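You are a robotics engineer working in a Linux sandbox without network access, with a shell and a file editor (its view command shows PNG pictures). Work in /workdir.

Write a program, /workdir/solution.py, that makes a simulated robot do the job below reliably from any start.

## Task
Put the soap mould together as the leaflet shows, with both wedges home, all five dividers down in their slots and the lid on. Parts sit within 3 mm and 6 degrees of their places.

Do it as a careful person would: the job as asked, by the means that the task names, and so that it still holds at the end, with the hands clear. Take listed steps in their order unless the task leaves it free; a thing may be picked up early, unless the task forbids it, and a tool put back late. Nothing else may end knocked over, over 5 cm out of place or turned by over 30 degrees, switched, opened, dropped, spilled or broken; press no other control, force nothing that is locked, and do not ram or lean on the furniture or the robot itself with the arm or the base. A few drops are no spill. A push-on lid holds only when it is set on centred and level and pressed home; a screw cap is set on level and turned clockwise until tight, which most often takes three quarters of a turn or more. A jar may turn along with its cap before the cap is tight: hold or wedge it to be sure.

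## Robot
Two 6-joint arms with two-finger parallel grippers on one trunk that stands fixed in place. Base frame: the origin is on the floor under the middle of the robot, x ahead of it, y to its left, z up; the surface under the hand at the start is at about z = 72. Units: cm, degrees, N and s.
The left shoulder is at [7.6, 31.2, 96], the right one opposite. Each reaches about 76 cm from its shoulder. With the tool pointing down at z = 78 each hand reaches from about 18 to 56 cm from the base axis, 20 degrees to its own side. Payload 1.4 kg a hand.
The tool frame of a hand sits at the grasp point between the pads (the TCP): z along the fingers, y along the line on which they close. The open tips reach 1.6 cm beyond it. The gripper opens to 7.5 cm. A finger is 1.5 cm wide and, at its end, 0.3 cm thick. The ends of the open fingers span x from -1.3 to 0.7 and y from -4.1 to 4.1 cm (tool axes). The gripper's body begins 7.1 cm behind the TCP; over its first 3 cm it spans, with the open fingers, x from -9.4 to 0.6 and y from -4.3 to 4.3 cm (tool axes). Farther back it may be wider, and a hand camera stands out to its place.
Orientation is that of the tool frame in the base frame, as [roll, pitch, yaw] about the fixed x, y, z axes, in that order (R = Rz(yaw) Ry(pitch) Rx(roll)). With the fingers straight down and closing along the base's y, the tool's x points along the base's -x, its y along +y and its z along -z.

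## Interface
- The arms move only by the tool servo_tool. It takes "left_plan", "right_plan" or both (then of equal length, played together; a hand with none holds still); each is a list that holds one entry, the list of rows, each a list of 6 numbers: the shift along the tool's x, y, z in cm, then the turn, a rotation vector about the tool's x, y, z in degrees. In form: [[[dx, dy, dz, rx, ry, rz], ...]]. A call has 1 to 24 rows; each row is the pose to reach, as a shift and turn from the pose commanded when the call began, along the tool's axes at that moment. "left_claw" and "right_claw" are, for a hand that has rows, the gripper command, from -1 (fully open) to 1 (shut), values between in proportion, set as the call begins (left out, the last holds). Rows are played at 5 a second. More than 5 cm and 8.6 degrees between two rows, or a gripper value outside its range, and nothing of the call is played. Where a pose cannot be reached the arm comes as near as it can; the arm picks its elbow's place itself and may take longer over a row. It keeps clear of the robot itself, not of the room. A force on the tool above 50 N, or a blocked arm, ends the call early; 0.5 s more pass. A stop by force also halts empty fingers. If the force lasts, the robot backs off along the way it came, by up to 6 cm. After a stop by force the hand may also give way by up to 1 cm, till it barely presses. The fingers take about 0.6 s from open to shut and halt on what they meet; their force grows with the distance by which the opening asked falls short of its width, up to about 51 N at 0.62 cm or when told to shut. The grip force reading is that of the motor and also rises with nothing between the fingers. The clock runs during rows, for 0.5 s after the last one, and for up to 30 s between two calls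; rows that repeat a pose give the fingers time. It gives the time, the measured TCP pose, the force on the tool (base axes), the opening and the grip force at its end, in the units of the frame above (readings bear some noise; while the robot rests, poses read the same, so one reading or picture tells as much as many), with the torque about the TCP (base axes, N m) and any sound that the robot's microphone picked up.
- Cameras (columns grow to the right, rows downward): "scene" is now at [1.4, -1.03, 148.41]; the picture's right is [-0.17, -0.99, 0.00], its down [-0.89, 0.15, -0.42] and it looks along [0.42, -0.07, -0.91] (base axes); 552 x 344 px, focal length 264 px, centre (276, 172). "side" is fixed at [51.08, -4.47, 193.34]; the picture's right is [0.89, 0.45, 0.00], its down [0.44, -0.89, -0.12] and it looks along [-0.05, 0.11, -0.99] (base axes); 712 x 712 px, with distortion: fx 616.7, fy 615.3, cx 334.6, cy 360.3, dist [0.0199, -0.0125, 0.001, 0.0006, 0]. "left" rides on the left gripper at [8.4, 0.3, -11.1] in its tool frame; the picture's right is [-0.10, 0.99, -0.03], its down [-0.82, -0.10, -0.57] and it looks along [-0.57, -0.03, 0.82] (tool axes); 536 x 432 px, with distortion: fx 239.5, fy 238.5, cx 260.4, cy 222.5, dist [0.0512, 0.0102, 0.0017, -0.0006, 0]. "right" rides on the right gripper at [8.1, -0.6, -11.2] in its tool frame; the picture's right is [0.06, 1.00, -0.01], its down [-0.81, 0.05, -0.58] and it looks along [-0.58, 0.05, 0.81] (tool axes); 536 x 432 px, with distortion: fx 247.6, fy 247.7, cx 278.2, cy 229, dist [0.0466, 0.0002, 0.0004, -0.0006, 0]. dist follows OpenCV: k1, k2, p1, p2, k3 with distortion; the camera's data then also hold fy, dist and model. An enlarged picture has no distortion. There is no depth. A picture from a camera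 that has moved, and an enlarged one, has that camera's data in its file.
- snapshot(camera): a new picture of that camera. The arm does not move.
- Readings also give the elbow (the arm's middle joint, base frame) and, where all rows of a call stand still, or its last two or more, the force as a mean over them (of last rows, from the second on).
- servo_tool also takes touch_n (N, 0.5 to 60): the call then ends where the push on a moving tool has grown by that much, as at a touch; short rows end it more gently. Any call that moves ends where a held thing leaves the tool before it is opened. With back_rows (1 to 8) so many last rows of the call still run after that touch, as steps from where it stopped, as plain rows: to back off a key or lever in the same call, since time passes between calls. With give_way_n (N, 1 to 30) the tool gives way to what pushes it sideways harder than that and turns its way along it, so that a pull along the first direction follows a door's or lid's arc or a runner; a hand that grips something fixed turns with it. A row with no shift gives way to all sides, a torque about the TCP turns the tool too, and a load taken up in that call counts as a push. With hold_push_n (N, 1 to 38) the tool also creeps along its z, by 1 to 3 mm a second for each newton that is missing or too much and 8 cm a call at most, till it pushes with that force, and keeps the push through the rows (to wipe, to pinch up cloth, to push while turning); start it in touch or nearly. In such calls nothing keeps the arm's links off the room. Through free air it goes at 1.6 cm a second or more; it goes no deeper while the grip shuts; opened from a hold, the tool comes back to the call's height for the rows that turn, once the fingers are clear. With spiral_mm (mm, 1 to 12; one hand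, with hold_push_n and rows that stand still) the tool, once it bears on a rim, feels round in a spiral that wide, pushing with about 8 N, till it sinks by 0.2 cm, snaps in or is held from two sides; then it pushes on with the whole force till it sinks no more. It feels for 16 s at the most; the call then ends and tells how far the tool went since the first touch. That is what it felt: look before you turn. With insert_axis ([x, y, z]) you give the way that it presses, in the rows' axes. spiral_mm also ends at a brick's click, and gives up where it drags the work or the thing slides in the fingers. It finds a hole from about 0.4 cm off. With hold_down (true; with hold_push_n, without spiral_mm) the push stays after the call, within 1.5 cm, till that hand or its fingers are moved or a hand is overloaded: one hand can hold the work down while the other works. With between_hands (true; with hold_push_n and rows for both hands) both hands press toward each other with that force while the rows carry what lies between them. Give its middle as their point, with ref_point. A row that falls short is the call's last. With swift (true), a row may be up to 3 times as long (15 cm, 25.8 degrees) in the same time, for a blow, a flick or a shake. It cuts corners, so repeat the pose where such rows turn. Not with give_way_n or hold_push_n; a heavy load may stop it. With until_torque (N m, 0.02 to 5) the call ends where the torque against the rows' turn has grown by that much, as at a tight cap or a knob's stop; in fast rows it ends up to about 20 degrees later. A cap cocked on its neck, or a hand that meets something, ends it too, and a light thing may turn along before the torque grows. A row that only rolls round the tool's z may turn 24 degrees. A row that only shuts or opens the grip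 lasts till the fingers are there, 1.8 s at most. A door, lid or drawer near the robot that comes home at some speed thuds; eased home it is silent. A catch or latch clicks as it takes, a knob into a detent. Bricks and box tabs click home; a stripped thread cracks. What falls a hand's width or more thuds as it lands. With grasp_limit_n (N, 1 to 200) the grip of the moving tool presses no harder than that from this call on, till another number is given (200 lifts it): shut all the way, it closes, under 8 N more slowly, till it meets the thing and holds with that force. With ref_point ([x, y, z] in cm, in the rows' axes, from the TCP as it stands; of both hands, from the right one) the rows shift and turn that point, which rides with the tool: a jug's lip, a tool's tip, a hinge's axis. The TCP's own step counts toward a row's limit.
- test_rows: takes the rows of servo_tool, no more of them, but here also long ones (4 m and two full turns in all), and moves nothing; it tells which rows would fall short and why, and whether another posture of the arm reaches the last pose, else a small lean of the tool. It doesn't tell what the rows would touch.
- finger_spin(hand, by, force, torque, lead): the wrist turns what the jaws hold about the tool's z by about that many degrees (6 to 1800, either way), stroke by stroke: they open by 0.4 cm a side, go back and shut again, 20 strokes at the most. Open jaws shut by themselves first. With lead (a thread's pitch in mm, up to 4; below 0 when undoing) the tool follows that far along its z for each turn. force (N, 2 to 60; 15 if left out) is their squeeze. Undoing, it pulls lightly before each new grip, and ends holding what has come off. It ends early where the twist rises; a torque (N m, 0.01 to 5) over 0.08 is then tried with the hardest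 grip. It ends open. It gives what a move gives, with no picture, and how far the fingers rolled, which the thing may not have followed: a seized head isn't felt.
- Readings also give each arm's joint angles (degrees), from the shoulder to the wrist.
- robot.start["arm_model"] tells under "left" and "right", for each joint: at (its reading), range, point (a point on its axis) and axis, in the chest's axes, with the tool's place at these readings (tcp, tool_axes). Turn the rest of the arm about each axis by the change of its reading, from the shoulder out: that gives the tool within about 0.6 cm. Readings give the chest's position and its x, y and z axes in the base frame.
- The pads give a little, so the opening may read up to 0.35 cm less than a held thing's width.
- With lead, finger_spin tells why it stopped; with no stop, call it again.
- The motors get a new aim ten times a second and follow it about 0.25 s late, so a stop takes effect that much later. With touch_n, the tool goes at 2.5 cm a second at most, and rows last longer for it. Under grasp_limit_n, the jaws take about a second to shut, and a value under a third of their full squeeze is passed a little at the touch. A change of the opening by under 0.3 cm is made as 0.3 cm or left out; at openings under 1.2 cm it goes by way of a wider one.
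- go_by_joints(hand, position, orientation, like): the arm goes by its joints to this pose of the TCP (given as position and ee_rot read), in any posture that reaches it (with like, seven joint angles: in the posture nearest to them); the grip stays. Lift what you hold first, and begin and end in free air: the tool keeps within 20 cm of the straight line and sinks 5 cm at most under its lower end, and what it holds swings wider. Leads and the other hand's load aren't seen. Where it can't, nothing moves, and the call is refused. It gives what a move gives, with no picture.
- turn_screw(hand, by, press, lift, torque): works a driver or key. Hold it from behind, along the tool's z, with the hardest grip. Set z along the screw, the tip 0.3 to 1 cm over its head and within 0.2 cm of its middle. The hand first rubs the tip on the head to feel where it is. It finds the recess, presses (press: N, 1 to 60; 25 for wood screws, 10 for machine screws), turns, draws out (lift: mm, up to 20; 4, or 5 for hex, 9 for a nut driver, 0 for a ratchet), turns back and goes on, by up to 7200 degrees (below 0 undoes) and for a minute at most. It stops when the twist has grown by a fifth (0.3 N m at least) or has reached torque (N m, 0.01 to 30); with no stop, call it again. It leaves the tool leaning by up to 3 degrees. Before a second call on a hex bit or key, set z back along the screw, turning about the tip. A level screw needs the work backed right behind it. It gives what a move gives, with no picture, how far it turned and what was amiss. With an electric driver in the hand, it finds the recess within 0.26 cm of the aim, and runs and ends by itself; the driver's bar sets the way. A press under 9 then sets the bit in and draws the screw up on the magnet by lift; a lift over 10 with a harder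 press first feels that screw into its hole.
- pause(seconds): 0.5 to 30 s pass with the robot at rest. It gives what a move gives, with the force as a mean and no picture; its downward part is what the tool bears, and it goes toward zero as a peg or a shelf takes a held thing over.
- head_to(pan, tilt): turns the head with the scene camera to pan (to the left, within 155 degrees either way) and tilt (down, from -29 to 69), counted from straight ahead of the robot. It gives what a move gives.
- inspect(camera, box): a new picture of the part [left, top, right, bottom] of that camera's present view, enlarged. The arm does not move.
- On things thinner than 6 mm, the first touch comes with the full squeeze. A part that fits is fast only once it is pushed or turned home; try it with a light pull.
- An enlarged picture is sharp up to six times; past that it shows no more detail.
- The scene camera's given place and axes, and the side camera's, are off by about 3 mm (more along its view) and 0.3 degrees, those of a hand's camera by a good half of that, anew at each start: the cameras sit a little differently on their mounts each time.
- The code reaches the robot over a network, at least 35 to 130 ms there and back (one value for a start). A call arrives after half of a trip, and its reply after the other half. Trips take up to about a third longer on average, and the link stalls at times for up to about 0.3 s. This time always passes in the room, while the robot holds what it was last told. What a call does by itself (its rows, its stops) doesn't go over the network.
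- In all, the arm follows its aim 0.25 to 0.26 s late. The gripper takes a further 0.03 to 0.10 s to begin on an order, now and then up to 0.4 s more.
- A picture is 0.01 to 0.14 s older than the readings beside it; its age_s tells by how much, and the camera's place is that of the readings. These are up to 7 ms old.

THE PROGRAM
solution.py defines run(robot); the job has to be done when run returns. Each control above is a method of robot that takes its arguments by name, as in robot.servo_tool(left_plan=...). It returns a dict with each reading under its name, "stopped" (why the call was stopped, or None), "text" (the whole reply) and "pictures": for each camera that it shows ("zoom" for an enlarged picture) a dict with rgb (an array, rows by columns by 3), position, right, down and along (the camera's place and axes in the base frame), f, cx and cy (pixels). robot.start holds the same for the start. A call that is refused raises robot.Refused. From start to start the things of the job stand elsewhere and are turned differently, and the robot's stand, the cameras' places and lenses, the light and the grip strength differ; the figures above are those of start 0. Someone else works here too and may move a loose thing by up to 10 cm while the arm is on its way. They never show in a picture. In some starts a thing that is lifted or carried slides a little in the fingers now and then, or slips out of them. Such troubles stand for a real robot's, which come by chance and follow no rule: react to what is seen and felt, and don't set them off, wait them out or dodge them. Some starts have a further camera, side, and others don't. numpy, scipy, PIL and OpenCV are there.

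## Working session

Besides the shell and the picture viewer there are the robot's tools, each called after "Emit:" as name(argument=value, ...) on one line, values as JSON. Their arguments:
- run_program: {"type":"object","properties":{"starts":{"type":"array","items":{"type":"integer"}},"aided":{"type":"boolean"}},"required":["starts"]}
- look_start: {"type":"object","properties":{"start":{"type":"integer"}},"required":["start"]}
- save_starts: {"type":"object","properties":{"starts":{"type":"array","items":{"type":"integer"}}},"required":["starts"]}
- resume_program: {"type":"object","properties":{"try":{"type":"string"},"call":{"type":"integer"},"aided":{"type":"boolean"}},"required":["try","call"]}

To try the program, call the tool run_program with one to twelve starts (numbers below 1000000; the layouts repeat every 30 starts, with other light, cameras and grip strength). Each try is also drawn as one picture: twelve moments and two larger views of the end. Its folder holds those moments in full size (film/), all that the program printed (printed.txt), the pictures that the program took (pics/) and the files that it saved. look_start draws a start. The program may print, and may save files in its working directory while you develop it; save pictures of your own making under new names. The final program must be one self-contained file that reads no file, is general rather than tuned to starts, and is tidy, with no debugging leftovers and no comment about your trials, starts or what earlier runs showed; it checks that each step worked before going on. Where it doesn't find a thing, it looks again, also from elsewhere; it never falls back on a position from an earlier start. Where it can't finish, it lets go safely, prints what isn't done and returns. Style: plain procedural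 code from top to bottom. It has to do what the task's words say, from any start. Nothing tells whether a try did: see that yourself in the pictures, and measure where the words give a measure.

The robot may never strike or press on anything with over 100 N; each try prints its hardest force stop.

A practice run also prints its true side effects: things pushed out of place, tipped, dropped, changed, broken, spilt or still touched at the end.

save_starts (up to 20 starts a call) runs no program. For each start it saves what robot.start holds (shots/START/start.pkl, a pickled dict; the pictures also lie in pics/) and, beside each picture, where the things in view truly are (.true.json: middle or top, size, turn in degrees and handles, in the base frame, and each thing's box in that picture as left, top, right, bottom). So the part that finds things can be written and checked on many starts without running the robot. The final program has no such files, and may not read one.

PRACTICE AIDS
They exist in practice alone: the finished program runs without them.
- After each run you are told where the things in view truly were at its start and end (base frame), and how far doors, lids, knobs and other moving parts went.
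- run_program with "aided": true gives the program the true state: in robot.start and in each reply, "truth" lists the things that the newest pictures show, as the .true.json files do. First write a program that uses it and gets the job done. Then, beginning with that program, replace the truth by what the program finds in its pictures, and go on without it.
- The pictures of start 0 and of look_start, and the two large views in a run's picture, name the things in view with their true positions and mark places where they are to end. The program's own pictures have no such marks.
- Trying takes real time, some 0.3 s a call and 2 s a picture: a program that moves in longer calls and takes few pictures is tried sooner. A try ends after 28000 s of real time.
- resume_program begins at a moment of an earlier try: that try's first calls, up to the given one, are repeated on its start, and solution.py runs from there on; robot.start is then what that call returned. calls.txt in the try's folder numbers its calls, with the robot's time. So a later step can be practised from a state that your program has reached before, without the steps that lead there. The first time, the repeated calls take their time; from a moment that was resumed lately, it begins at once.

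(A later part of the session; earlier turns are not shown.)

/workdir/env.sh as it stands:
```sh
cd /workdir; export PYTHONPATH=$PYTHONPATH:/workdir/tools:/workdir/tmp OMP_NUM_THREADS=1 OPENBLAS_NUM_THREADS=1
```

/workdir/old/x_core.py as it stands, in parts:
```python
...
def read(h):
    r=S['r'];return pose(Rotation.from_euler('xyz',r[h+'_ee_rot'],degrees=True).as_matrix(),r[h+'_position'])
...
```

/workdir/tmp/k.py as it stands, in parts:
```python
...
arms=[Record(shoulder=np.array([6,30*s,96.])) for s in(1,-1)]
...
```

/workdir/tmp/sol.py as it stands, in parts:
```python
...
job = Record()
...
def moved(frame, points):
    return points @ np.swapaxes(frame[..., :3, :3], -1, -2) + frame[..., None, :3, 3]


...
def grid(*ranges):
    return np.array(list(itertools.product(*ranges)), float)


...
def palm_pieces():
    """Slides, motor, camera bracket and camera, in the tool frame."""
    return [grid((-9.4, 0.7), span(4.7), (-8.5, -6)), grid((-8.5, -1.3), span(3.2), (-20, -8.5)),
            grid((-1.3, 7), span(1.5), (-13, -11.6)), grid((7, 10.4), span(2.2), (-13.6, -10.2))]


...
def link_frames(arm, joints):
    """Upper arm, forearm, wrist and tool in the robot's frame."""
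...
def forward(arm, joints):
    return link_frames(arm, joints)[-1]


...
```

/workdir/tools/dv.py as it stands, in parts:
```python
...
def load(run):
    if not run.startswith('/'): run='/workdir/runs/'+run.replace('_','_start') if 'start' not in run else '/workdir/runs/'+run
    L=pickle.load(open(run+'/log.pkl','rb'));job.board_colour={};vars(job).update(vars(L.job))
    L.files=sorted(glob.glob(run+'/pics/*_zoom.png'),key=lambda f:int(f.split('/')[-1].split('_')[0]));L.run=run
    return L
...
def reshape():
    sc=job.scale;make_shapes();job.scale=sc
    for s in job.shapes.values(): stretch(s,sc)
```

```bash
. /workdir/env.sh; cd /workdir; cat src/p6_parts.py src/dev.py src/t_self.py; cat tools/dv.py tools/ed.py tools/sm.py tools/lg.sh tools/t_plan.py
```

```text
# ---------------------------------------------------------------- finding parts

COUNTS = {"side": 2, "lid": 1, "end board": 2, "wedge": 2, "divider": 5}
# The middle and the radius of the area of the board that is searched first.
STORES = {"side": (-26.6, 1.4, 5), "lid": (27, 6, 13), "end board": (-29, -12, 8), "wedge": (-10, -11, 20), "divider": (25, -13, 15)}
# Log odds of pale wood, dark, brown wood, white and red, from log R/G, log G/B and log G against the board's.
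COLOUR_SLOPES = np.array([(0, 0, 0), (50, -68, -3), (83, -4, 9), (0, -49, 0.5), (115, -35, 10)])
COLOUR_LEVELS = np.array([0, -7.5, -5, -4, -14.5])
COLOURS = {"side": 2, "lid": 2, "end board": 2, "divider": 3, "wedge": 4}


def tint(view, kind):
    """For each pixel, how likely it has the colour of this kind of part."""
    if not view.tints:
        skin = job.shapes["board"].skin
        skin = skin[(np.abs(skin[:, 2]) < 0.01) & ((skin[:, 0] < 14) | (skin[:, 1] < -10))]
        skin = skin[in_sight(view, skin, scenery())]
        if len(skin) > 30:
            job.board_colour[view.camera] = np.median(lookup(view.image, project(view, skin)[:, None]), axis=(0, 1))
        board = job.board_colour.get(view.camera, np.median(view.image[::8, ::8], axis=(0, 1)))
        slopes = COLOUR_SLOPES @ [(1, -1, 0), (0, 1, -1), (0, 1, 0)]
        odds = np.tensordot(slopes.astype(np.float32), view.image, (1, 2))
        odds += (COLOUR_LEVELS - slopes @ board)[:, None, None]
        odds = np.exp(odds - odds.max(0))
        view.tints = dict(enumerate(odds / odds.sum(0)))
    return view.tints[COLOURS[kind]]


def rests(kind):
    """The poses in which a part can lie on a level top, with its origin above the top's."""
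    corners = np.vstack(job.shapes[kind].pieces)
    turns = {"lid": [(0, 0, 0)],
             "side": [(0, 0, 0), (90, 0, 0), (-90, 0, 0)],
             "wedge": [(0, 0, 0), (0, 90, 0), (0, -90, 0), (-90, 0, 0), (57, 0, 0), (180, 0, 0)]}
    frames = pose(turn=turns.get(kind, [(0, 0, 0), (90, 0, 0)]))
    frames[:, 2, 3] = -moved(frames, corners)[..., 2].min(1)
    return frames


def nearness(view, bodies):
    """For each pixel, one over the depth at which it meets the bodies."""
    result = np.zeros(view.size[::-1], np.float32)
    for shape, frame in bodies:
        for corners, planes in zip(shape.pieces, shape.planes @ inv(frame) @ view.pose):
            corners, planes = moved(frame, corners), np.unique(planes, axis=0)
            pixels = np.clip(project(view, corners), 0, view.size).astype(int)
            (left, top), (right, bottom) = pixels.min(0), pixels.max(0)
            if planes[:, 3].max() > 1.5 and left < right and top < bottom:
                a, b, c = np.float32(-planes[:, :3] / planes[:, 3:]).T[..., None, None]
                y, x = np.ogrid[top:bottom, left:right]
                near = a * np.float32((x - view.centre[0]) / view.f) + (b * np.float32((y - view.centre[1]) / view.f) + c)
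                front, back = near[planes[:, 3] > 0].min(0), near[planes[:, 3] < 0].max(0)
                result[top:bottom, left:right] = np.maximum(result[top:bottom, left:right], front * (front > back))
    return result


def clues(view, kind, *left_out):
    """What known things don't explain: the part's colour, and the distance to edges of each of twelve directions."""
    known = scenery(*left_out)
    hand = cv2.dilate(nearness(view, [(shape, view.pose @ frame) for shape, frame in view.robot]), np.ones((9, 9)))
    shapes = [id(job.shapes[other]) for other in COLOURS if COLOURS[other] == COLOURS[kind]]
    alike = nearness(view, [(shape, frame) for shape, frame in known if id(shape) in shapes])
    near = np.maximum(nearness(view, known), hand)
    dx, dy = cv2.Sobel(view.image, -1, 1, 0), cv2.Sobel(view.image, -1, 0, 1)
    edges = cv2.Canny((500 * dx).astype(np.int16), (500 * dy).astype(np.int16), 90, 180, L2gradient=True)
    points, runs = outline(view, known, [], None)
    dashes = project(view, np.stack([points - 0.3 * runs, points + 0.3 * runs], 1))
    cv2.polylines(edges, np.rint(dashes).astype(np.int32), False, 0, 2)
    angle = np.degrees(np.arctan2(-2 * (dx * dy).sum(2), (dy * dy - dx * dx).sum(2))) / 2
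    distance = []
    for middle in np.arange(7.5, 180, 15):
        far = np.ones_like(edges)
        far[edges > 0] = np.abs((angle[edges > 0] - middle + 90) % 180 - 90) > 16
        distance.append(cv2.distanceTransform(far, cv2.DIST_L2, 3).clip(0, 250).astype(np.uint8))
    return Record(view=view, colour=np.minimum(tint(view, kind), np.where(alike > 0.99 * near, np.float32(0.3), 1)), near=near,
                  distance=np.array(distance), scale=view.f / norm(view.target - view.pose[:3, 3]))


def rough_match(clue, shape, frames, blur):
    """For each pose, sums and counts of: colour on the faces, a fall of colour across the contour, edges on edges."""
    view, n = clue.view, 72
    lens = np.array([(view.f, 0, view.centre[0], 0), (0, view.f, view.centre[1], 0), (0, 0, 1, 0)]) @ inv(view.pose)
    matrix = (lens @ frames).astype(np.float32).transpose(1, 0, 2)
    x, y, depth = matrix[..., :3] @ np.float32(np.vstack([shape.rim[:n], shape.skin[:24]])).T + matrix[..., 3:]
    x, y = x / np.maximum(depth, 1), y / np.maximum(depth, 1)
    near, colour, fall_x, fall_y = cv2.remap(clue.maps, x, y, cv2.INTER_NEAREST, borderValue=9).transpose(2, 0, 1)
    clear = (near * (depth - 0.4) < 1) & (depth > 1)
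    x, y, flanks = x[:, :n], y[:, :n], shape.flanks[:n].transpose(1, 0, 2)
    dx, dy, dz = matrix[..., :3] @ np.float32(np.cross(*flanks)).T
    angle = np.arctan2(dy - y * dz, dx - x * dz)
    eye = np.einsum("nij,ni->nj", frames[:, :3, :3], view.pose[:3, 3] - frames[:, :3, 3])
    a, b = (np.float32(eye @ flank.T > (flank * shape.rim[:n]).sum(1)) for flank in flanks)
    contour = (a - b) * clear[:, :n]
    edge = np.abs(contour) + a * b * clear[:, :n] * (flanks.prod(0).sum(1) < 0.85)
    distance = clue.distance[(angle * (12 / np.pi) + 12).astype(int) % 12,
                             y.clip(0, view.size[1] - 1).astype(int), x.clip(0, view.size[0] - 1).astype(int)]
    terms = (colour[:, n:] * clear[:, n:], contour * (fall_y[:, :n] * np.cos(angle) - fall_x[:, :n] * np.sin(angle)),
             edge * np.maximum(1 - distance / np.float32(1.5 + 1.5 * blur * clue.scale), 0), clear[:, n:], np.abs(contour), edge)
    return np.array([term.sum(1) for term in terms])


def likely_poses(kind, evidence, centre, radius, upright):
    """Random poses, mostly of rest, that lie where all views show the part's colour."""
    count, rng, lying, shape = 80000, job.rng, rests(kind), job.shapes[kind]
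    reach = radius + norm(shape.rim, axis=1).max()
    low, high = np.maximum((-52, -32, -1), centre - reach), np.minimum((52, 26, 11), centre + reach)
    spots = low + 0.5 * np.moveaxis(np.indices(np.maximum(2 * (high - low), 1).astype(int)), 0, -1)
    votes, seen = 0, 0
    for clue in evidence:
        flat = spots.reshape(len(spots), -1, 3)
        maps = np.dstack([clue.near, cv2.dilate(clue.colour, np.ones((5, 5)))])
        near, colour = cv2.remap(maps, np.float32(project(clue.view, flat)), None, cv2.INTER_NEAREST, borderValue=9).transpose(2, 0, 1)
        clear = np.abs(near * ((flat - clue.view.pose[:3, 3]) @ clue.view.pose[:3, 2] - 0.4)) < 1
        votes, seen = votes + colour * clear, seen + clear
    volume = ((votes + 0.1) / (seen + 0.5)).reshape(spots.shape[:3]) * (height_map([])[cells(spots)] < 0)
    weight = (volume ** 3 * (norm((spots - centre)[..., :2], axis=-1) < radius)).ravel() + 1e-9
    middles = spots.reshape(-1, 3)[rng.choice(len(weight), count, p=weight / weight.sum())] + rng.normal(0, 0.3, (count, 3))
    frames = turned(Z, rng.uniform(0, 360, count)) @ lying[rng.integers(0, 1 if upright else len(lying), count)]
    frames[:, :2, 3] = middles[:, :2]
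    if not upright:
        frames[1::3, 2, 3] = middles[1::3, 2]
        frames[::3] = pose(middles[::3], Rotation.random(len(middles[::3]), rng).as_rotvec(degrees=True))
    probes = moved(frames, shape.skin[:20] * 0.95)
    inner = ndimage.map_coordinates(volume, (2 * (probes - low)).T, order=0).mean(0)
    return frames[np.argsort(-inner - rng.uniform(0, 0.4 * inner.max(), count))[:8000]]


def rough_search(shape, evidence, frames, level):
    """A few distinct poses that fit the views, bred from the given ones."""
    radius = norm(shape.rim, axis=1).mean()
    for blur, keep, rounds in ((0.5, 120, 5), (0.25, 40, 6), (0.1, 10, 7)):
        showing = [in_frame(clue.view, project(clue.view, frames[:, :3, 3])).mean() for clue in evidence]
        active = [clue for clue, share in zip(evidence, showing) if share >= 0.1 * max(showing)]
        for clue in active:
            soft = cv2.GaussianBlur(clue.colour, (0, 0), blur * clue.scale) * np.float32(-2.5 * blur * clue.scale)
            clue.maps = np.dstack([clue.near, clue.colour, *np.gradient(soft)[::-1]])
        trials = frames[:, None]
        for done in range(rounds + 1):
            sums = sum(rough_match(clue, shape, trials.reshape(-1, 4, 4), blur) for clue in active)
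            score = ([0.5, 1, 1] @ (sums[:3] / (sums[3:] + 15))).reshape(trials.shape[:2])
            frames = trials[np.arange(len(trials)), score.argmax(1)][np.argsort(-score.max(1))]
            if not done:
                frames = distinct(frames, shape, keep, 2 * blur)
            steps = job.rng.normal(size=(len(frames), 8 + 400 // keep, 6)) * np.repeat([blur, np.degrees(blur / radius)], 3)
            steps[:, ::1 if level else 2] *= [1, 1, 0, 0, 0, 1]
            steps[:, 0] = 0
            trials = twist(steps, frames[:, None, :3, 3]) @ frames[:, None]
    return distinct(frames, shape, 3, 0.5)


def distinct(frames, shape, count, apart):
    """The first so many poses that differ from each other."""
    marks = moved(frames[:20 * count], shape.rim[:8])
    kept, free = [], np.ones(len(marks), bool)
    while free.any() and len(kept) < count:
        kept.append(free.argmax())
        free &= norm(marks - marks[kept[-1]], axis=-1).max(1) > apart
    return frames[kept]


def overlap(part, others, depth=0.12):
    """The share of the part that lies inside other bodies."""
    shape = job.shapes[part.kind]
    points = moved(part.pose, shape.skin[:150] - depth * shape.facing[:150])
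    return np.any([inside(other.planes, moved(inv(frame), points)) for other, frame in others], 0).mean()


def refit(part, views, shift, turn, start=None):
    """The part as the views show it, starting from its pose or from start, with a quality from about 0 to 1."""
    others = scenery(part)
    part = Record(kind=part.kind, pose=part.pose if start is None else start)
    views = [view for view in views if in_frame(view, project(view, moved(part.pose, job.shapes[part.kind].rim[:20]))).any()]
    fit = align(views, [body(part)], others, part.pose[:3, 3], shift, turn)
    fit.kind, fit.pose = part.kind, fit.motion @ part.pose
    skin = moved(fit.pose, job.shapes[part.kind].skin[:120])
    colours = [np.zeros(1)]
    for view in views:
        shown = in_sight(view, skin, others + [body(fit)])
        colours.append(lookup(tint(view, part.kind), project(view, skin)[:, None])[shown, 0])
    fit.colour = np.concatenate(colours).mean()
    fit.quality = fit.share * min(1, 0.3 + fit.colour * 1.4) - overlap(fit, others)
    return fit


def hunt(kind, views, centre, radius):
    """Look for one more part of this kind within radius of centre; adds it to job.parts."""
    around = centre + grid(span(radius / 2), span(radius / 2), [0])
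    evidence = [clues(view, kind) for view in views if in_frame(view, project(view, around)).any()]
    if not evidence:
        return None
    fits = []
    for upright in (True, False):
        frames = likely_poses(kind, evidence, centre, radius, upright)
        frames = rough_search(job.shapes[kind], evidence, frames, upright and kind != "lid")
        fits += [refit(Record(kind=kind, pose=frame), views, 0.15, 2) for frame in frames]
        best = max(fits, key=lambda fit: fit.quality)
        for angle in {"side": [180], "wedge": [90, 180, 270]}.get(kind, []):
            fits.append(refit(Record(kind=kind, pose=best.pose @ turned(Z, angle)), views, 0.15, 2))
        best = max(fits, key=lambda fit: fit.quality)
        if best.quality > (0.75 if kind == "wedge" else 0.5):
            break
    if best.quality < 0.45:
        return None
    job.parts.append(Record(kind=kind, pose=best.pose, quality=best.quality, place=None))
    return job.parts[-1]



# ---- development harness
import pickle as _pk, time as _tm, copy as _cp, traceback as _tb, os as _os
np.set_printoptions(precision=2,suppress=True,linewidth=200)
_D=Record(w=_tm.time(),log=[],n=0,truth=None,t=0,npic=0,out=None,views=[])
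def dbg(*a):
    if _D.out is None: _D.out=open('dbg.txt','w')
    print('[%d p%d t%.0f c%.0f w%.0f]'%(_D.n,_D.npic,_D.t,_tm.process_time(),_tm.time()-_D.w),*[round(float(x),2) if isinstance(x,(float,np.floating)) else x for x in a],file=_D.out,flush=True)
class _Proxy:
    def __init__(s,r):
        s._r=r;s.start=r.start;s.Refused=r.Refused;s._keep('start',{},r.start)
    def _keep(s,name,kw,r):
        if r.get('truth'): _D.truth=r['truth']
        _D.t=r.get('t',_D.t)
        _D.log.append((name,kw,{k:(v if k!='pictures' else {c:{a:(b if a!='rgb' else b.shape) for a,b in p.items()} for c,p in v.items()}) for k,v in r.items()}))
        if r.get('stopped'): dbg('STOPPED',name,r['stopped'])
        for w in('thud','click','crack','short'):
            if w in r.get('text',''): i=r['text'].index(w);dbg('TEXT',r['text'][max(0,i-80):i+120].replace('\n',' '))
    def __getattr__(s,name):
        def f(**kw):
            r=getattr(s._r,name)(**kw);_D.n+=1;_D.npic+=name=='inspect';s._keep(name,kw,r);return r
        return f
_photograph=photograph
def photograph(*a,**k):
    v=_photograph(*a,**k)
    if v is not None: v.npic=_D.npic;v.truth=_D.truth;_D.views.append(v)
    for o in _D.views[:-60]: o.image=None;o.tints={}
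    return v
_locate=locate
def locate(view,target,*a):
    p=view.pose;ok=_locate(view,target,*a);t=pose(target)
    dbg('  locate',view.camera,view.npic,ok,view.share,view.count,difference(view.pose@inv(p)@t,t));view.parts=[(q.kind,q.pose) for q in job.parts];return ok
def _save():
    vs=[Record(**{k:x for k,x in vars(v).items() if k not in('image','tints')}) for v in _D.views]
    _pk.dump(Record(log=_D.log,views=vs,job=Record(**{k:v for k,v in vars(job).items() if k!='robot'})),open('log.pkl','wb'))
_run=run
def run(robot):
    try: _run(_Proxy(robot))
    except Exception: dbg(_tb.format_exc());print(_tb.format_exc()[-600:])
    finally: dbg('end');_save()
def _wrap(name,before=None,after=None):
    f=globals()[name]
    def g(*a,**k):
        s=before(*a,**k) if before else None
        r=f(*a,**k)
        if after: after(r,s,*a,**k)
        return r
    globals()[name]=g
_rel=lambda a,b:difference(inv(b)@a,np.eye(4))
def _snap(views):
    for v in views: v.parts=[(q.kind,q.pose) for q in job.parts]
_wrap('track',lambda p,v:p.pose,lambda r,s,p,v:(dbg(' track',p.kind,r,p.quality,_rel(p.pose,s),[x.npic for x in v]),_snap(v)))
_wrap('pick',lambda m:dbg('PICK',m.part.kind,m.arm.name,m.part.pose[:3,3],'w',m.width,'slack',m.slack,'cost',m.cost,'lean',m.pick_lean,m.put_lean,'to',m.station.pose[:3,3]),lambda r,s,m:dbg(' picked',r,m.arm.opening))
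_wrap('put',None,lambda r,s,m:dbg(' put',r,'hold',_rel(m.arm.hold@m.grasp,np.eye(4))))
_wrap('line_up',lambda *a:_D.npic,lambda r,s,a,p,g,*t:dbg(' line_up',r,_D.npic-s,_rel(p.pose,g) if a.held else _rel(tool_now(a),p.pose@g)))
_wrap('sink',lambda *a:_D.n,lambda r,s,a,*x:dbg(' sink',r,_D.n-s,lag(a),a.force))
_wrap('search',lambda k,c:dbg('SEARCH',k,c),lambda r,s,k,c:dbg(' found',r,job.parts[-1].quality,job.parts[-1].pose[:3,3],job.parts[-1].pose[2,:3]))
def _filled(r,s,pl):
    p=[p for p in job.parts if p.place is pl];V=variants(pl.kind,pl.pose)
    dbg('FILLED' if r else 'FAILED',pl.kind,*[_rel(q.pose,V[displacement(q.kind,q.pose,V).argmin()]) for q in p])
_wrap('fill',None,_filled)


def run(robot):
    import re
    start_job(robot)
    arm=job.arms['left'];rng=job.rng;out=[]
    o=job.arms['right'];play(o,paced(o,[o.joints,np.array([-30,-10,85,76,40,20.])],4))
    for n in range(420):
        if n%140==0:
            q0=np.array([[-25,15,85,55,0,0],[-35,25,80,50,0,70],[-35,25,80,50,0,-70]][n//140],float);play(arm,paced(arm,[arm.command,q0],4))
        while True:
            t=pose(rng.uniform((20,-15,70),(50,45,92)),Rotation.random(1,rng).as_rotvec(degrees=True)[0]);q=inverse(arm,t)
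            if t[2,2]<-.1 and (q>JOINT_LOW).all() and (q<JOINT_HIGH).all(): break
        Q=np.linspace(q0,q,25)[1:]
        rows=difference(inv(forward(arm,arm.command))@forward(arm,Q),np.eye(4))
        try: r=robot.test_rows(left_plan=[rows.tolist()])
        except robot.Refused as e: dbg(e);continue
        out.append((Q,r['text']))
    _pk.dump(out,open('self.pkl','wb'))
"""offline helpers: load a run's log and views"""
import glob,pickle,sys,time
from sol import *
import sol
sol._D.out=sys.stdout
def load(run):
    if not run.startswith('/'): run='/workdir/runs/'+run.replace('_','_start') if 'start' not in run else '/workdir/runs/'+run
    L=pickle.load(open(run+'/log.pkl','rb'));job.board_colour={};vars(job).update(vars(L.job))
    L.files=sorted(glob.glob(run+'/pics/*_zoom.png'),key=lambda f:int(f.split('/')[-1].split('_')[0]));L.run=run
    return L
def view(L,n):
    v=[v for v in L.views if v.npic==n][0];v.rgb=cv2.imread(L.files[n-1-len(L.views)])[...,::-1].copy()
    v.image=np.log(cv2.GaussianBlur(v.rgb.astype(np.float32),(0,0),.8)+20);v.tints={};return v
def overlay(v,parts=None,z=2,robot=False):
    im=cv2.resize((255*(v.rgb/255.)**.8).astype(np.uint8),None,fx=z,fy=z,interpolation=cv2.INTER_CUBIC)
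    parts=getattr(v,'parts',[]) if parts is None else parts
    B=[(job.shapes['board'],np.eye(4))]+[(job.shapes[k],p) for k,p in parts]
    for i,b in enumerate(B):
        for p in project(v,outline(v,[b],B,9999)[0]): cv2.circle(im,tuple(np.rint(((p+.5)*z-.5)*16).astype(int).tolist()),10,(0,255,0) if i==0 else(0,120,255),-1,cv2.LINE_AA,4)
    if robot:
        for s,f in v.robot:
            P=project(v,moved(v.pose@f,s.rim))
            for p in P[in_frame(v,P)]: cv2.circle(im,tuple(np.rint(((p+.5)*z-.5)*16).astype(int).tolist()),10,(255,0,255),-1,cv2.LINE_AA,4)
    cv2.putText(im,'%d %s %.2f'%(v.npic,v.camera,getattr(v,'share',0)),(4,18),0,.6,(255,255,0),2)
    return im
def sheet(ims,cols,out='/workdir/tmp/a.png'):
    H=max(i.shape[0] for i in ims);W=max(i.shape[1] for i in ims);M=np.zeros((-(-len(ims)//cols)*H,cols*W,3),np.uint8)
    for k,i in enumerate(ims): M[k//cols*H:k//cols*H+i.shape[0],k%cols*W:k%cols*W+i.shape[1]]=i
    cv2.imwrite(out,M[...,::-1])
if __name__=='__main__':
    L=load(sys.argv[1]);z=float(sys.argv[2]);ns=sys.argv[3:]
    sheet([overlay(view(L,int(n.strip('r'))),z=z) if n[-1]!='r' else cv2.resize(view(L,int(n[:-1])).rgb,None,fx=z,fy=z) for n in ns],min(len(ns),int(3.1/z)))
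KN={'slotted side':'side','end board':'end board','divider':'divider','wedge':'wedge','mould lid':'lid'}
def truth(L,tr=None):
    """true parts as (kind, centre in mould frame, yaw, tilt)"""
    al=[t for _,_,r in L.log for t in r.get('truth') or []];b=[t for t in al if t['name']=='mould base'][0]
    yaw=b['yaw'];k=b['size'][0]/23.2;c=np.r_[b['centre'][:2],b['foot_top_z'][0]]
    d=np.mean([t['centre'] for t in L.log[0][2]['truth'] if t['name']=='slotted side'],0)-c;y2=np.degrees(np.arctan2(d[1],d[0])-np.arctan2(1.45,-26.6))
    if abs(y2-yaw)<.7: yaw=y2
    I=inv(pose(c,yaw*Z))
    return [(KN[t['name']],moved(I,np.array([t['centre']]))[0],(t['yaw']-yaw+180)%360-180,t.get('tilt',0)) for t in(tr or L.log[0][2]['truth']) if t['name'] in KN]
def reshape():
    sc=job.scale;make_shapes();job.scale=sc
    for s in job.shapes.values(): stretch(s,sc)
import re
def sub(f,a,b,n=1):
    f='/workdir/src/'+[x for x in __import__('os').listdir('/workdir/src') if x.startswith(f)][0]
    s=open(f).read();assert s.count(a)>=1,(f,a);assert n==0 or s.count(a)==n,(f,a,s.count(a));open(f,'w').write(s.replace(a,b))
def fn(f,text,name=None):
    """replace top-level functions by name (first def in text decides the place)"""
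    f='/workdir/src/'+[x for x in __import__('os').listdir('/workdir/src') if x.startswith(f)][0]
    name=name or re.search(r'^def (\w+)',text,re.M).group(1);s=open(f).read()
    m=re.search(r'^def %s\(.*?\n\n\n(?=\S|\Z)'%name,s,re.M|re.S);assert m,name
    open(f,'w').write(s[:m.start()]+text.strip('\n')+'\n\n\n'+s[m.end():])
def rm(f,name):
    f='/workdir/src/'+[x for x in __import__('os').listdir('/workdir/src') if x.startswith(f)][0]
    s=open(f).read();m=re.search(r'^def %s\(.*?\n\n\n(?=\S|\Z)'%name,s,re.M|re.S);assert m,name
    open(f,'w').write(s[:m.start()]+s[m.end():])
"""one line a run"""
import sys,re
for d in sys.argv[1:]:
    o=[]
    for l in open(d+'/dbg.txt'):
        w=l.split('] ',1)[-1].split()
        if not w: continue
        if w[0]=='PICK': m=re.search(r'lean (\S+) (\S+)',l);o.append(' '+w[1][0]+('L' if 'left' in w else 'R')+('(%d,%d)'%(abs(float(m[1])),abs(float(m[2]))) if float(m[1]) or float(m[2]) else ''))
        elif w[0]=='picked' and w[1]=='False': o.append('!pick')
        elif w[0]=='sink': o.append('x' if w[1]=='False' else '~'*(int(w[2])-1))
        elif w[0]=='line_up' and w[1]=='False': o.append('!line')
        elif w[0]=='FILLED': o.append('.')
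        elif w[0] in('FAILED','SEARCH','STOPPED','TEXT','Traceback','ASIDE','HANDOVER','PUSH'): o.append('<%s@%s>'%(w[0] if w[0]!='TEXT' else [k for k in('thud','click','crack','short') if k in l][0],l[1:].split()[0]))
    print(d.split('/')[-1],''.join(o),re.search(r'\[.*?\]',l)[0])
#!/bin/bash
# lg.sh run_start from to
grep -v '  locate' /workdir/runs/${1/_/_start}/dbg.txt | awk -v a=$2 -v b=$3 '{n=substr($1,2)+0; if(n>=a&&n<=b) print}' | sed -E 's/ t[0-9]+ c[0-9]+ w[0-9]+//; s/ +/ /g; s/TEXT.*\(row/TEXT (row/; s/(left|right) joints allow.*//; s/\b0\./\./g' | cut -c1-190
from dv import *
def show(m):
    t=m.part.pose@m.grasp;u=m.station.pose@m.grasp;A=lambda t:np.degrees(np.arcsin(t[2,0]))
    return '%s%s%.0f'%(m.part.kind[0],m.arm.name[0].upper(),m.cost)+('(%d,%d)'%(abs(m.pick_lean),abs(m.put_lean)) if m.pick_lean or m.put_lean else '')+('[w%.1f %d,%d]'%(m.width,A(t),A(u)) if m.part.kind=='wedge' else '')+('' if m.station.in_mould else '>%s'%('H' if len(m.station.way)==3 else '%d'%np.degrees(np.arccos(m.station.pose[2,2]))))
for r in sys.argv[1:]:
    L=load(r.replace('runs/',''));reshape();t=time.time();o=[]
    if '009' in r or r[-2:] in('12','t8'): job.parts=pickle.load(open('tmp/parts_%s.pkl'%r.replace('runs/','').replace('start',''),'rb'))
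    job.grasps={k:grasp_set(k) for k in COUNTS}
    for pl in places():
        for i in range(4):
            M=[m for m in(plan(p,pl) for p in job.parts if p.kind==pl.kind and p.place is None) if m]
            if not M: o.append(pl.kind[0]+'NONE');break
            m=min(M,key=lambda m:m.cost);o.append(show(m));m.part.pose=m.station.pose
            if m.station.in_mould: m.part.place=pl;break
    print(r[-7:],*o,'%.0fs'%(time.time()-t),flush=True)
```

View /workdir/start0/pics/000_scene.png

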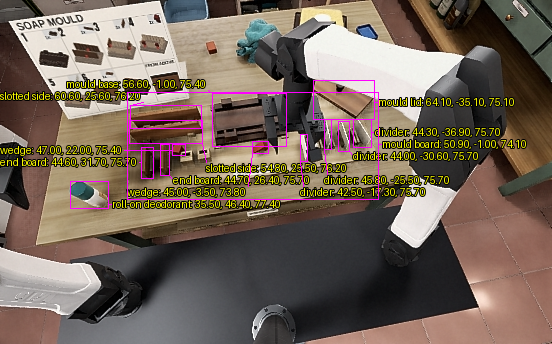

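```bash
. /workdir/env.sh; cd /workdir; cat > tmp/self1.py <<'E'
from dv import *
import re,collections
L=load('014_16');arm=job.arms['left']
D=pickle.load(open('runs/014_start16/self.pkl','rb'))
k=0
for Q,t in D:
    if 'every row' in t: continue
    m=re.findall(r'row (\d+): ([^;)]*)',t)
    if k<2: print(t[:700]);k+=1
    r=int(m[0][0])-1
    F=link_frames(arm,Q[r])
    print(r,m[0][1][:42],Q[r].round(),'tcp',F[3][:3,3].round(),'wr',F[2][:3,3].round(),'elb',F[1][:3,3].round())
E
python tmp/self1.py | cut -c1-720; python - <<'E'
import pickle
s=pickle.load(open('/workdir/shots/0/start.pkl','rb'))
print(s['arm_model']['left'])
E
```

```text
left hand would fall short: row 24 (row 24: the arm would meet the robot's body; short by 0.4 cm and 1.0 degrees; no clear posture reaches the last pose from here; it does with the tool turned by [-11.0, 9.0, -5.0] degrees about the base axes)
23 the arm would meet the robot's body [-19.  17. 147. -27.  26. -23.] tcp [31. 28. 75.] wr [22. 25. 97.] elb [ 15.  27. 121.]
left hand would fall short: row 22, 23, 24 (row 22: the arm would meet the robot's body; short by 0.3 cm and 2.0 degrees; no clear posture reaches the last pose from here; it does with the tool turned by [4.0, 3.0, 14.0] degrees about the base axes)
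21 the arm would meet the robot's body [-65.  63.  94.  22.  62.  63.] tcp [34.  9. 74.] wr [21. -2. 85.] elb [ 17.   7. 108.]
20 the arm would meet the robot's body [-40.  46. 103.  82.  22.  37.] tcp [22. 28. 86.] wr [32.  8. 93.] elb [ 22.  16. 114.]
20 the arm would meet the robot's body [ 11. -28. 130.  47. -19. -12.] tcp [24. 27. 91.] wr [ 20.  33. 114.] elb [ -4.  28. 119.]
22 the arm would meet the robot's body [ 63.  55. 102.  57. -47.  43.] tcp [22. 40. 76.] wr [21. 60. 88.] elb [ 17.  51. 111.]
21 the arm would meet the robot's body [  1.  14. 142.   0. -11. -44.] tcp [26. 24. 75.] wr [25. 30. 99.] elb [ 14.  30. 122.]
16 the arm would meet the robot's body [-54.  38. 101.  34.  32. -21.] tcp [28. 12. 76.] wr [26.  2. 98.] elb [ 17.  15. 117.]
21 the arm would meet the robot's body [-55.  47.  86.  45.   1. -97.] tcp [23. -1. 73.] wr [29. -3. 97.] elb [ 18.  13. 114.]
21 the arm would meet the robot's body [-56.  67.  87.  75.  29.   2.] tcp [22. 22. 77.] wr [27. -1. 84.] elb [ 21.   8. 106.]
18 the arm would meet the robot's body [-56.  51.  91.  46.  49. -33.] tcp [30. 13. 76.] wr [27. -2. 93.] elb [ 18.  11. 113.]
22 the arm would meet the robot's body [-35.  -5. 144.   6.  -7. -81.] tcp [22. 11. 81.] wr [ 19.  21. 103.] elb [  6.  30. 122.]
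22 the arm would meet the robot's body [ 39.  45. 145. -45. -64. -46.] tcp [30. 29. 78.] wr [19. 40. 90.] elb [ 22.  43. 115.]
18 the arm would meet the robot's body [-49.  32. 132.  27.  40.  44.] tcp [24. 29. 79.] wr [21. 13. 94.] elb [ 17.  18. 118.]
18 the arm would meet the robot's body [-58.  24. 122.   2.  28.  -3.] tcp [28.  9. 77.] wr [20.  7. 99.] elb [ 13.  19. 120.]
23 the arm would meet the robot's body [-23.  25. 129.  37.  21. -95.] tcp [20. 26. 75.] wr [28. 20. 97.] elb [ 18.  25. 120.]
23 joint 6 at its end (1 is at the shoulder [ 52.  54. 124. -39. -60. -42.] tcp [36. 42. 73.] wr [21. 49. 86.] elb [ 20.  48. 112.]
22 the arm would meet the robot's body [-62.  26. 110.   3.  -8.  71.] tcp [27. -5. 79.] wr [ 21.   3. 102.] elb [ 12.  18. 120.]
17 the arm would meet the robot's body [-47.  33. 110.   2. -15. -52.] tcp [26. -3. 76.] wr [28.  7. 98.] elb [ 17.  18. 118.]
23 the arm would meet the robot's body [-67.  65.  76.  79.  64. -43.] tcp [29. 11. 80.] wr [22. -9. 87.] elb [ 16.   6. 107.]
23 joint 6 at its end (1 is at the shoulder [ 13.  -6. 125.  42.  43. -65.] tcp [25. 43. 88.] wr [ 27.  35. 110.] elb [  5.  30. 122.]
21 the arm would meet the robot's body [-57.  49. 122. -31.  56.  72.] tcp [36. 13. 76.] wr [20.  8. 88.] elb [ 18.  12. 113.]
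23 the arm would meet the robot's body [-65.  13. 130.  50.  68. -47.] tcp [24. 25. 88.] wr [ 16.   9. 102.] elb [  9.  23. 122.]
16 joint 6 at its end (1 is at the shoulder [ 23.  39.  82.  65. -25. -52.] tcp [38. 33. 85.] wr [ 43.  46. 103.] elb [ 23.  37. 116.]
18 joint 6 at its end (1 is at the shoulder [  1.  21. 115.  29. -27. -76.] tcp [34. 19. 82.] wr [ 35.  30. 102.] elb [ 18.  30. 121.]
21 joint 6 at its end (1 is at the shoulder [  -2.   37.  110.  -22.  -46. -100.] tcp [48. 14. 84.] wr [38. 29. 96.] elb [ 24.  29. 117.]
17 joint 6 at its end (1 is at the shoulder [ 14.  -3. 109.  54.  -6. -63.] tcp [32. 30. 92.] wr [ 30.  36. 115.] elb [  7.  30. 122.]
23 the arm would meet the robot's body [-60.  59. 104.  58.  48.  58.] tcp [28. 22. 78.] wr [22.  2. 86.] elb [ 18.   9. 110.]
23 joint 6 at its end (1 is at the shoulder [ 26.  46.  91.  62. -64. -32.] tcp [38. 28. 87.] wr [40. 46. 96.] elb [ 25.  39. 114.]
18 the arm would meet the robot's body [ 24.  17. 130.  30. -23. -51.] tcp [26. 28. 80.] wr [ 28.  40. 100.] elb [ 15.  34. 121.]
22 joint 6 at its end (1 is at the shoulder [ -17.   59.  129.  -70.  -38. -110.] tcp [36.  7. 74.] wr [26. 24. 84.] elb [ 30.  23. 109.]
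18 joint 6 at its end (1 is at the shoulder [  8.  14. 124. -20. -17. -77.] tcp [48. 27. 87.] wr [ 31.  33. 103.] elb [ 15.  31. 122.]
21 joint 6 at its end (1 is at the shoulder [ 26. -17. 130.  49. -23. -51.] tcp [25. 28. 90.] wr [ 22.  38. 111.] elb [  1.  27. 121.]
22 joint 4 at its end (1 is at the shoulder [ 47.  51.  84.  66. -69.  -6.] tcp [37. 41. 86.] wr [33. 60. 94.] elb [ 21.  47. 112.]
20 joint 6 at its end (1 is at the shoulder [ 53.  36. 136. -41. -54. -46.] tcp [35. 43. 79.] wr [19. 47. 92.] elb [ 17.  44. 117.]
17 the arm would meet the robot's body [ 35.  13. 126.  24. -46.  34.] tcp [30. 34. 82.] wr [ 26.  44. 103.] elb [ 12.  34. 122.]
22 the arm would meet the robot's body [-67.  23. 140. -54.  13.  22.] tcp [25. -2. 80.] wr [14. 12. 96.] elb [ 11.  18. 120.]
21 joint 6 at its end (1 is at the shoulder [-17.  52.  76.  38.   6. -93.] tcp [47. 15. 72.] wr [47. 18. 97.] elb [ 28.  23. 112.]
20 the arm would meet the robot's body [-33.   4. 140. -13.   8. -24.] tcp [31. 14. 80.] wr [ 22.  20. 102.] elb [  9.  28. 122.]
16 the arm would meet the robot's body [-43.  23. 127.   5.  11. -10.] tcp [27. 14. 74.] wr [24. 13. 99.] elb [ 15.  22. 120.]
20 joint 4 at its end (1 is at the shoulder [ 37.  79.  58.  66. -65. -18.] tcp [42. 38. 74.] wr [42. 57. 82.] elb [ 28.  47. 101.]
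23 the arm would meet the robot's body [-67.  31. 120.  23.  36.  36.] tcp [25. 14. 78.] wr [17.  4. 97.] elb [ 12.  16. 119.]
20 joint 6 at its end (1 is at the shoulder [ 28.  42. 119. -14. -40. -55.] tcp [40. 33. 74.] wr [31. 43. 92.] elb [ 24.  39. 115.]
21 the arm would meet the robot's body [ 43.  31. 127.  -3. -34.   7.] tcp [30. 40. 73.] wr [24. 47. 95.] elb [ 17.  41. 119.]
22 joint 6 at its end (1 is at the shoulder [-16.  16. 129. -15.  67. -79.] tcp [42. 34. 86.] wr [ 29.  23. 101.] elb [ 15.  27. 121.]
19 the arm would meet the robot's body [-63.  50.  73.  70.  21. -68.] tcp [22.  4. 78.] wr [26. -9. 99.] elb [ 16.  10. 113.]
23 joint 6 at its end (1 is at the shoulder [-36.  -2. 132.  18.  14. 111.] tcp [34. 19. 86.] wr [ 23.  18. 106.] elb [  7.  29. 122.]
22 the arm would meet the robot's body [-67.  53. 104. -56.  49.  26.] tcp [37. -7. 78.] wr [19. -0. 89.] elb [ 15.   9. 112.]
23 the arm would meet the robot's body [-45.  45. 139. -18.  36.  36.] tcp [25. 27. 70.] wr [19. 16. 89.] elb [ 21.  15. 115.]
20 joint 6 at its end (1 is at the shoulder [-62.  39. 119. -27.  22.  92.] tcp [34. -1. 76.] wr [19.  5. 93.] elb [ 15.  14. 116.]
17 the arm would meet the robot's body [-55.   3. 126.  30.  17.   6.] tcp [23. 15. 83.] wr [ 19.  11. 106.] elb [  8.  27. 122.]
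21 joint 6 at its end (1 is at the shoulder [-54.  50.  99.  61.  26.  77.] tcp [27. 20. 77.] wr [27.  2. 92.] elb [ 19.  12. 113.]
22 the arm would meet the robot's body [ 34.  40. 110.  47. -28.  32.] tcp [23. 35. 76.] wr [32. 48. 95.] elb [ 22.  41. 116.]
23 the arm would meet the robot's body [-47.  31. 123. -12. -40.  65.] tcp [24. -0. 74.] wr [24. 10. 96.] elb [ 17.  19. 119.]
20 joint 6 at its end (1 is at the shoulder [-65.  25. 107.  -8.  10.  94.] tcp [ 33. -10.  86.] wr [ 20.   1. 103.] elb [ 12.  18. 120.]
21 the arm would meet the robot's body [-50.  78. 114.  16.  72.  22.] tcp [27. 31. 71.] wr [21. 12. 77.] elb [ 24.   9. 102.]
17 the arm would meet the robot's body [-49.  59.  80.  71.  36. -44.] tcp [27. 17. 76.] wr [33. -1. 91.] elb [ 22.  11. 110.]
23 the arm would meet the robot's body [-59.  -5. 132.  37.  33.  -9.] tcp [22. 20. 85.] wr [ 16.  13. 107.] elb [  6.  30. 122.]
23 the arm would meet the robot's body [-37.  31. 116.  14. -20. -29.] tcp [23.  7. 75.] wr [30. 12. 97.] elb [ 19.  21. 119.]
19 the arm would meet the robot's body [ 36.  24. 137. -16. -17.  10.] tcp [29. 42. 73.] wr [23. 42. 96.] elb [ 16.  38. 120.]
22 joint 6 at its end (1 is at the shoulder [-64.  16. 119.   6.  35.  88.] tcp [33.  5. 87.] wr [ 18.   6. 103.] elb [ 10.  22. 121.]
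23 the arm would meet the robot's body [-40.  13. 135.   6.  -7. -34.] tcp [20. 12. 76.] wr [ 22.  16. 100.] elb [ 12.  25. 122.]
20 the arm would meet the robot's body [ 18.  57. 112.  33. -61.  13.] tcp [26. 22. 75.] wr [34. 39. 85.] elb [ 29.  37. 110.]
16 the arm would meet the robot's body [-55.   2. 129.  36.  33.  -7.] tcp [23. 21. 84.] wr [ 19.  12. 106.] elb [  8.  28. 122.]
11 the arm would meet the robot's body [-52.  25. 107.  17.  17. -41.] tcp [30.  3. 79.] wr [ 26.   5. 103.] elb [ 14.  19. 120.]
15 the arm would meet the robot's body [-57.  33. 100.  20.  29. -52.] tcp [31.  1. 77.] wr [ 25.   1. 101.] elb [ 15.  16. 118.]
{'at': [-37.91, 4.39, 0.01, 95.21, 79.78, 90.59, -37.86], 'range': [[-148.0, 173.0], [-88.0, 118.0], [0.0, 0.0], [2.0, 175.0], [-88.0, 88.0], [2.0, 178.0], [-118.0, 118.0]], 'point': [[6.0, 30.0, -4.09], [7.58, 31.23, 0.0], [7.58, 31.23, 0.0], [9.17, 32.47, 26.32], [29.02, 47.93, 28.16], [32.2, 50.4, 20.8], [29.09, 48.03, 17.23]], 'axis': [[0.0, 0.0, -1.0], [-0.6145, 0.7889, 0.0], [0.0, 0.0, 0.0], [-0.6145, 0.7889, 0.0], [-0.6145, 0.7889, 0.0], [0.7889, 0.6144, 0.011], [-0.0023, -0.0149, 0.9999]], 'slides': [False, False, False, False, False, False, False], 'tcp': [24.72, 48.22, 4.12], 'tool_axes': [[-1.0, -0.001, -0.0023], [-0.001, 0.9999, 0.0149], [0.0023, 0.0149, -0.9999]]}
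```

```bash
. /workdir/env.sh; cd /workdir; cat > tmp/self2.py <<'E'
from dv import *
import re,collections
L=load('014_16');reshape();arm=job.arms['left']
D=pickle.load(open('runs/014_start16/self.pkl','rb'))
ok=[];bad=[]
for Q,t in D:
    if 'every row' in t: ok+=list(Q[8:]);continue
    m=re.findall(r'row (\d+): ([^;)]*)',t);r=int(m[0][0])-1
    ok+=list(Q[8:r])
    if 'body' in m[0][1]: bad.append(Q[r])
ok=np.array(ok);bad=np.array(bad);print(len(ok),len(bad))
def pts(Q):
    F=link_frames(arm,Q)
    return {'fing':moved(F[3],np.array([[0,4,1.6],[0,-4,1.6]])),'palm':moved(F[3],palm_pieces()[0]),'motor':moved(F[3],grid([-4.4],[0],np.linspace(-17,-8,6))),'cam':moved(F[3],grid([8.4],[0],[-11.5])),'wr':moved(F[2],grid([0],[0],[0,3.7,7.4])),'fore':moved(F[1],grid([0],[0],np.linspace(0,25,12)))}
P=pts(ok);B=pts(bad)
for k in P:
    p=P[k].reshape(-1,3)
    print(k,[ (z,int(p[(abs(p[:,2]-z)<1.5),0].min(initial=99))) for z in range(72,112,3)])
for i in range(len(bad)):
    print(*['%s%s'%(k,B[k][i][B[k][i][:,0].argmin()].round().astype(int)) for k in B if k!='fore'])
E
python tmp/self2.py
```

```text
6479 44
fing [(72, 17), (75, 17), (78, 17), (81, 18), (84, 18), (87, 17), (90, 16), (93, 24), (96, 33), (99, 99), (102, 99), (105, 99), (108, 99), (111, 99)]
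palm [(72, 18), (75, 14), (78, 15), (81, 16), (84, 17), (87, 16), (90, 12), (93, 12), (96, 15), (99, 17), (102, 17), (105, 21), (108, 99), (111, 99)]
motor [(72, 18), (75, 21), (78, 19), (81, 19), (84, 20), (87, 18), (90, 17), (93, 16), (96, 14), (99, 14), (102, 15), (105, 15), (108, 18), (111, 23)]
cam [(72, 23), (75, 18), (78, 18), (81, 17), (84, 11), (87, 11), (90, 10), (93, 11), (96, 12), (99, 13), (102, 14), (105, 24), (108, 99), (111, 99)]
wr [(72, 18), (75, 20), (78, 19), (81, 19), (84, 20), (87, 20), (90, 17), (93, 15), (96, 14), (99, 15), (102, 14), (105, 12), (108, 11), (111, 12)]
fore [(72, 99), (75, 25), (78, 21), (81, 21), (84, 21), (87, 21), (90, 19), (93, 18), (96, 14), (99, 14), (102, 13), (105, 12), (108, 9), (111, -10)]
fing[31 32 74] palm[25 30 82] motor[25 23 91] cam[18 23 79] wr[22 25 97]
fing[33 13 72] palm[22  5 68] motor[20 -1 78] cam[27  7 86] wr[20  0 77]
fing[17 29 87] palm[17 17 83] motor[24 19 86] cam[28 23 98] wr[27 12 89]
fing[23 30 88] palm[19 33 97] motor[ 22  33 107] cam[13 27 99] wr[ 20  33 114]
fing[21 40 72] palm[16 47 76] motor[19 55 83] cam[11 44 83] wr[19 55 83]
fing[23 27 73] palm[21 29 82] motor[26 31 92] cam[18 21 87] wr[25 30 99]
fing[27 10 72] palm[22  6 81] motor[26  3 91] cam[17 12 85] wr[26  3 90]
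fing[20  2 72] palm[20  0 80] motor[27  0 81] cam[18 -9 84] wr[28 -1 90]
fing[18 23 76] palm[17 16 80] motor[23 12 77] cam[20 14 90] wr[23  5 80]
fing[30 12 72] palm[24  6 77] motor[26  0 86] cam[18 11 82] wr[26  1 86]
fing[19 13 78] palm[16 16 87] motor[21 19 97] cam[13  9 92] wr[ 19  21 103]
fing[29 27 74] palm[21 33 77] motor[21 42 83] cam[18 29 85] wr[19 40 90]
fing[21 31 77] palm[16 18 78] motor[19 15 88] cam[22 27 93] wr[19 15 87]
fing[27  6 74] palm[20  6 82] motor[21  5 93] cam[17 15 84] wr[20  7 99]
fing[16 28 75] palm[17 24 81] motor[24 26 83] cam[19 13 82] wr[26 21 90]
fing[25 -4 76] palm[16 -5 87] motor[22  0 95] cam[32  5 87] wr[ 21   3 102]
fing[26  0 73] palm[25  5 82] motor[29  5 92] cam[17  2 86] wr[28  7 98]
fing[28 13 76] palm[21  6 78] motor[19 -3 83] cam[15 10 85] wr[20 -3 83]
fing[35 16 72] palm[25  6 72] motor[21  6 82] cam[27 17 86] wr[20  8 88]
fing[25 24 84] palm[17 18 87] motor[14 12 95] cam[10 24 90] wr[14 12 95]
fing[26 25 79] palm[16 16 76] motor[19  7 81] cam[29 13 89] wr[19  7 81]
fing[22 28 78] palm[21 32 87] motor[26 39 93] cam[24 26 93] wr[26 39 93]
fing[30 30 83] palm[25 35 90] motor[26 44 96] cam[17 40 86] wr[ 26  44 103]
fing[23 -4 77] palm[16 -4 89] motor[16  7 92] cam[20 12 80] wr[14 12 96]
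fing[31 10 79] palm[25 12 87] motor[25 17 96] cam[17 17 84] wr[ 22  20 102]
fing[25 11 72] palm[21 10 82] motor[25 12 92] cam[17 18 83] wr[24 13 99]
fing[23 16 75] palm[16  5 79] motor[16  5 90] cam[21 18 91] wr[16  5 89]
fing[29 43 70] palm[24 46 77] motor[25 48 88] cam[18 39 80] wr[24 47 95]
fing[22  8 79] palm[20  3 88] motor[24 -6 93] cam[12 -2 87] wr[24 -6 93]
fing[ 37 -10  75] palm[ 27 -15  84] motor[21 -6 86] cam[26  2 76] wr[19  0 89]
fing[23 28 67] palm[18 24 75] motor[19 16 82] cam[19 30 82] wr[19 16 82]
fing[20 14 80] palm[16 13 89] motor[20 10 99] cam[15 22 93] wr[ 19  11 106]
fing[22 37 73] palm[22 42 78] motor[28 40 82] cam[16 41 87] wr[29 46 88]
fing[20  0 73] palm[17  0 85] motor[24  2 83] cam[30 12 77] wr[24 10 96]
fing[24 34 69] palm[18 27 72] motor[17 16 71] cam[18 26 81] wr[17 16 71]
fing[26 16 72] palm[24  8 78] motor[30  3 85] cam[18 10 85] wr[30  3 85]
fing[20 18 82] palm[14 16 90] motor[ 16  12 100] cam[11 24 94] wr[ 16  13 107]
fing[23  3 75] palm[23  5 82] motor[29  9 82] cam[17 12 86] wr[30 12 97]
fing[28 45 70] palm[23 46 79] motor[25 44 90] cam[17 39 80] wr[23 42 96]
fing[20  8 76] palm[18  9 86] motor[23 15 93] cam[11 15 87] wr[ 22  16 100]
fing[24 21 71] palm[23 31 74] motor[29 38 80] cam[18 31 83] wr[29 38 79]
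fing[21 19 81] palm[16 16 89] motor[18 12 99] cam[12 23 93] wr[19 12 98]
fing[30 -1 77] palm[25 -1 86] motor[27  3 96] cam[17  5 86] wr[ 26   5 103]
fing[32  5 76] palm[26  5 85] motor[26 -1 94] cam[18  1 83] wr[ 25   1 101]
```

```bash
. /workdir/env.sh; cd /workdir; cat > tmp/self3.py <<'E'
exec(open('tmp/self2.py').read().split('def pts')[0])
C=np.array([(8.4,0,-11.5),(-5,4,-7.5),(-5,-4,-7.5),(-4.4,0,-16.6),(0,0,-2)])
P=moved(forward(arm,ok),C);B=moved(forward(arm,bad),C)
def gap(P,w):
    a=np.hypot(np.maximum(P[...,0]-w[0],0),np.maximum(P[...,2]-w[1],0))
    b=np.hypot(np.hypot(P[...,0]-6,P[...,1]-30),np.maximum(P[...,2]-w[3],0))-w[2]
    return (np.minimum(a,b)-np.array([w[4],w[5],w[5],w[6],w[7]])).min(-1)
rng=np.random.default_rng(0);m=np.array([12,82,4,96,6,7,7,5.]);s=np.ones(8)*2
def cost(w):
    t=gap(B,w).max();return (gap(P,w)<t+.5).mean(),t
for it in range(25):
    W=m+s*rng.normal(size=(150,8));c=np.array([cost(w)[0] for w in W]);b=W[np.argsort(c)[:15]];m=b.mean(0);s=b.std(0)*1.1+.02
print(m,cost(m),np.sort(gap(B,m)))
for w in([12,82,4,96,8,9,9,8],[13,82,3,96,8,8,8,8],[12,82,2,96,9,9,9,9]):
    print(w,(gap(P,w)<0).mean(),np.sort(gap(B,w))[-12:])
E
python tmp/self3.py; grep -h "TEXT" runs/013_*/dbg.txt | cut -c1-250 | head -8
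```

```text
6479 44
[12.78 83.35  1.59 99.42  5.05  9.04  8.29  3.76] (np.float64(0.02423213458867109), np.float64(0.7825776399619251)) [-5.05 -4.39 -4.18 -3.83 -3.56 -2.68 -2.57 -2.18 -1.92 -1.81 -1.68 -1.66 -1.32 -1.31 -1.29 -1.22 -0.97 -0.89 -0.34 -0.33 -0.27 -0.22 -0.21 -0.14 -0.1  -0.08 -0.04 -0.02  0.01  0.06  0.13  0.15  0.18
  0.2   0.2   0.23  0.27  0.38  0.46  0.54  0.62  0.68  0.77  0.78]
[12, 82, 4, 96, 8, 9, 9, 8] 0.021762617687914803 [-1.06 -1.06 -0.9  -0.83 -0.76 -0.06  0.17  0.38  0.75  1.01  1.07  1.76]
[13, 82, 3, 96, 8, 8, 8, 8] 0.024695169007562894 [-1.86 -1.81 -1.51 -0.9  -0.83  0.04  0.34  0.37  0.75  1.14  1.38  1.78]
[12, 82, 2, 96, 9, 9, 9, 9] 0.026084272264238307 [-1.86 -1.81 -1.76 -0.9  -0.83 -0.06  0.17  0.37  0.75  1.07  1.38  1.76]
[222 p107 t295 c64 w498] TEXT ached as far as the arm can: row 5 (row 5: the arm would meet the robot's body; short by 0.5 cm and 2.0 degrees) right_position: [30.03, -33.26, 105.49] right_ee_rot: [-166.6, 36.5, -102.1] right_wris
[224 p107 t296 c64 w500] TEXT ached as far as the arm can: row 1 (row 1: the arm would meet the robot's body; short by 1.2 cm and 0.0 degrees) right_position: [30.03, -33.25, 105.49] right_ee_rot: [-166.6, 36.5, -102.1] right_wris
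[238 p115 t327 c74 w536] TEXT hed as far as the arm can: row 15 (row 15: the arm would meet the robot's body; short by 1.9 cm and 7.0 degrees) right_position: [30.03, -33.26, 105.49] right_ee_rot: [-166.6, 36.5, -102.1] right_wris
[239 p115 t328 c74 w537] TEXT ached as far as the arm can: row 1 (row 1: the arm would meet the robot's body; short by 0.5 cm and 3.0 degrees) right_position: [30.03, -33.26, 105.49] right_ee_rot: [-166.6, 36.5, -102.1] right_wris
[251 p120 t358 c82 w572] TEXT hed as far as the arm can: row 18 (row 18: the arm would meet the robot's body; short by 1.4 cm and 3.0 degrees) right_position: [30.03, -33.26, 105.49] right_ee_rot: [-166.6, 36.5, -102.1] right_wris
[252 p120 t359 c82 w572] TEXT ached as far as the arm can: row 1 (row 1: the arm would meet the robot's body; short by 0.6 cm and 1.0 degrees) right_position: [30.03, -33.25, 105.49] right_ee_rot: [-166.6, 36.5, -102.1] right_wris
[264 p125 t391 c90 w608] TEXT hed as far as the arm can: row 20 (row 20: the arm would meet the robot's body; short by 1.8 cm and 3.0 degrees) right_position: [30.03, -33.25, 105.49] right_ee_rot: [-166.6, 36.5, -102.1] right_wris
[265 p125 t391 c90 w609] TEXT ached as far as the arm can: row 1 (row 1: the arm would meet the robot's body; short by 0.7 cm and 1.0 degrees) right_position: [30.03, -33.25, 105.49] right_ee_rot: [-166.6, 36.5, -102.1] right_wris
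```

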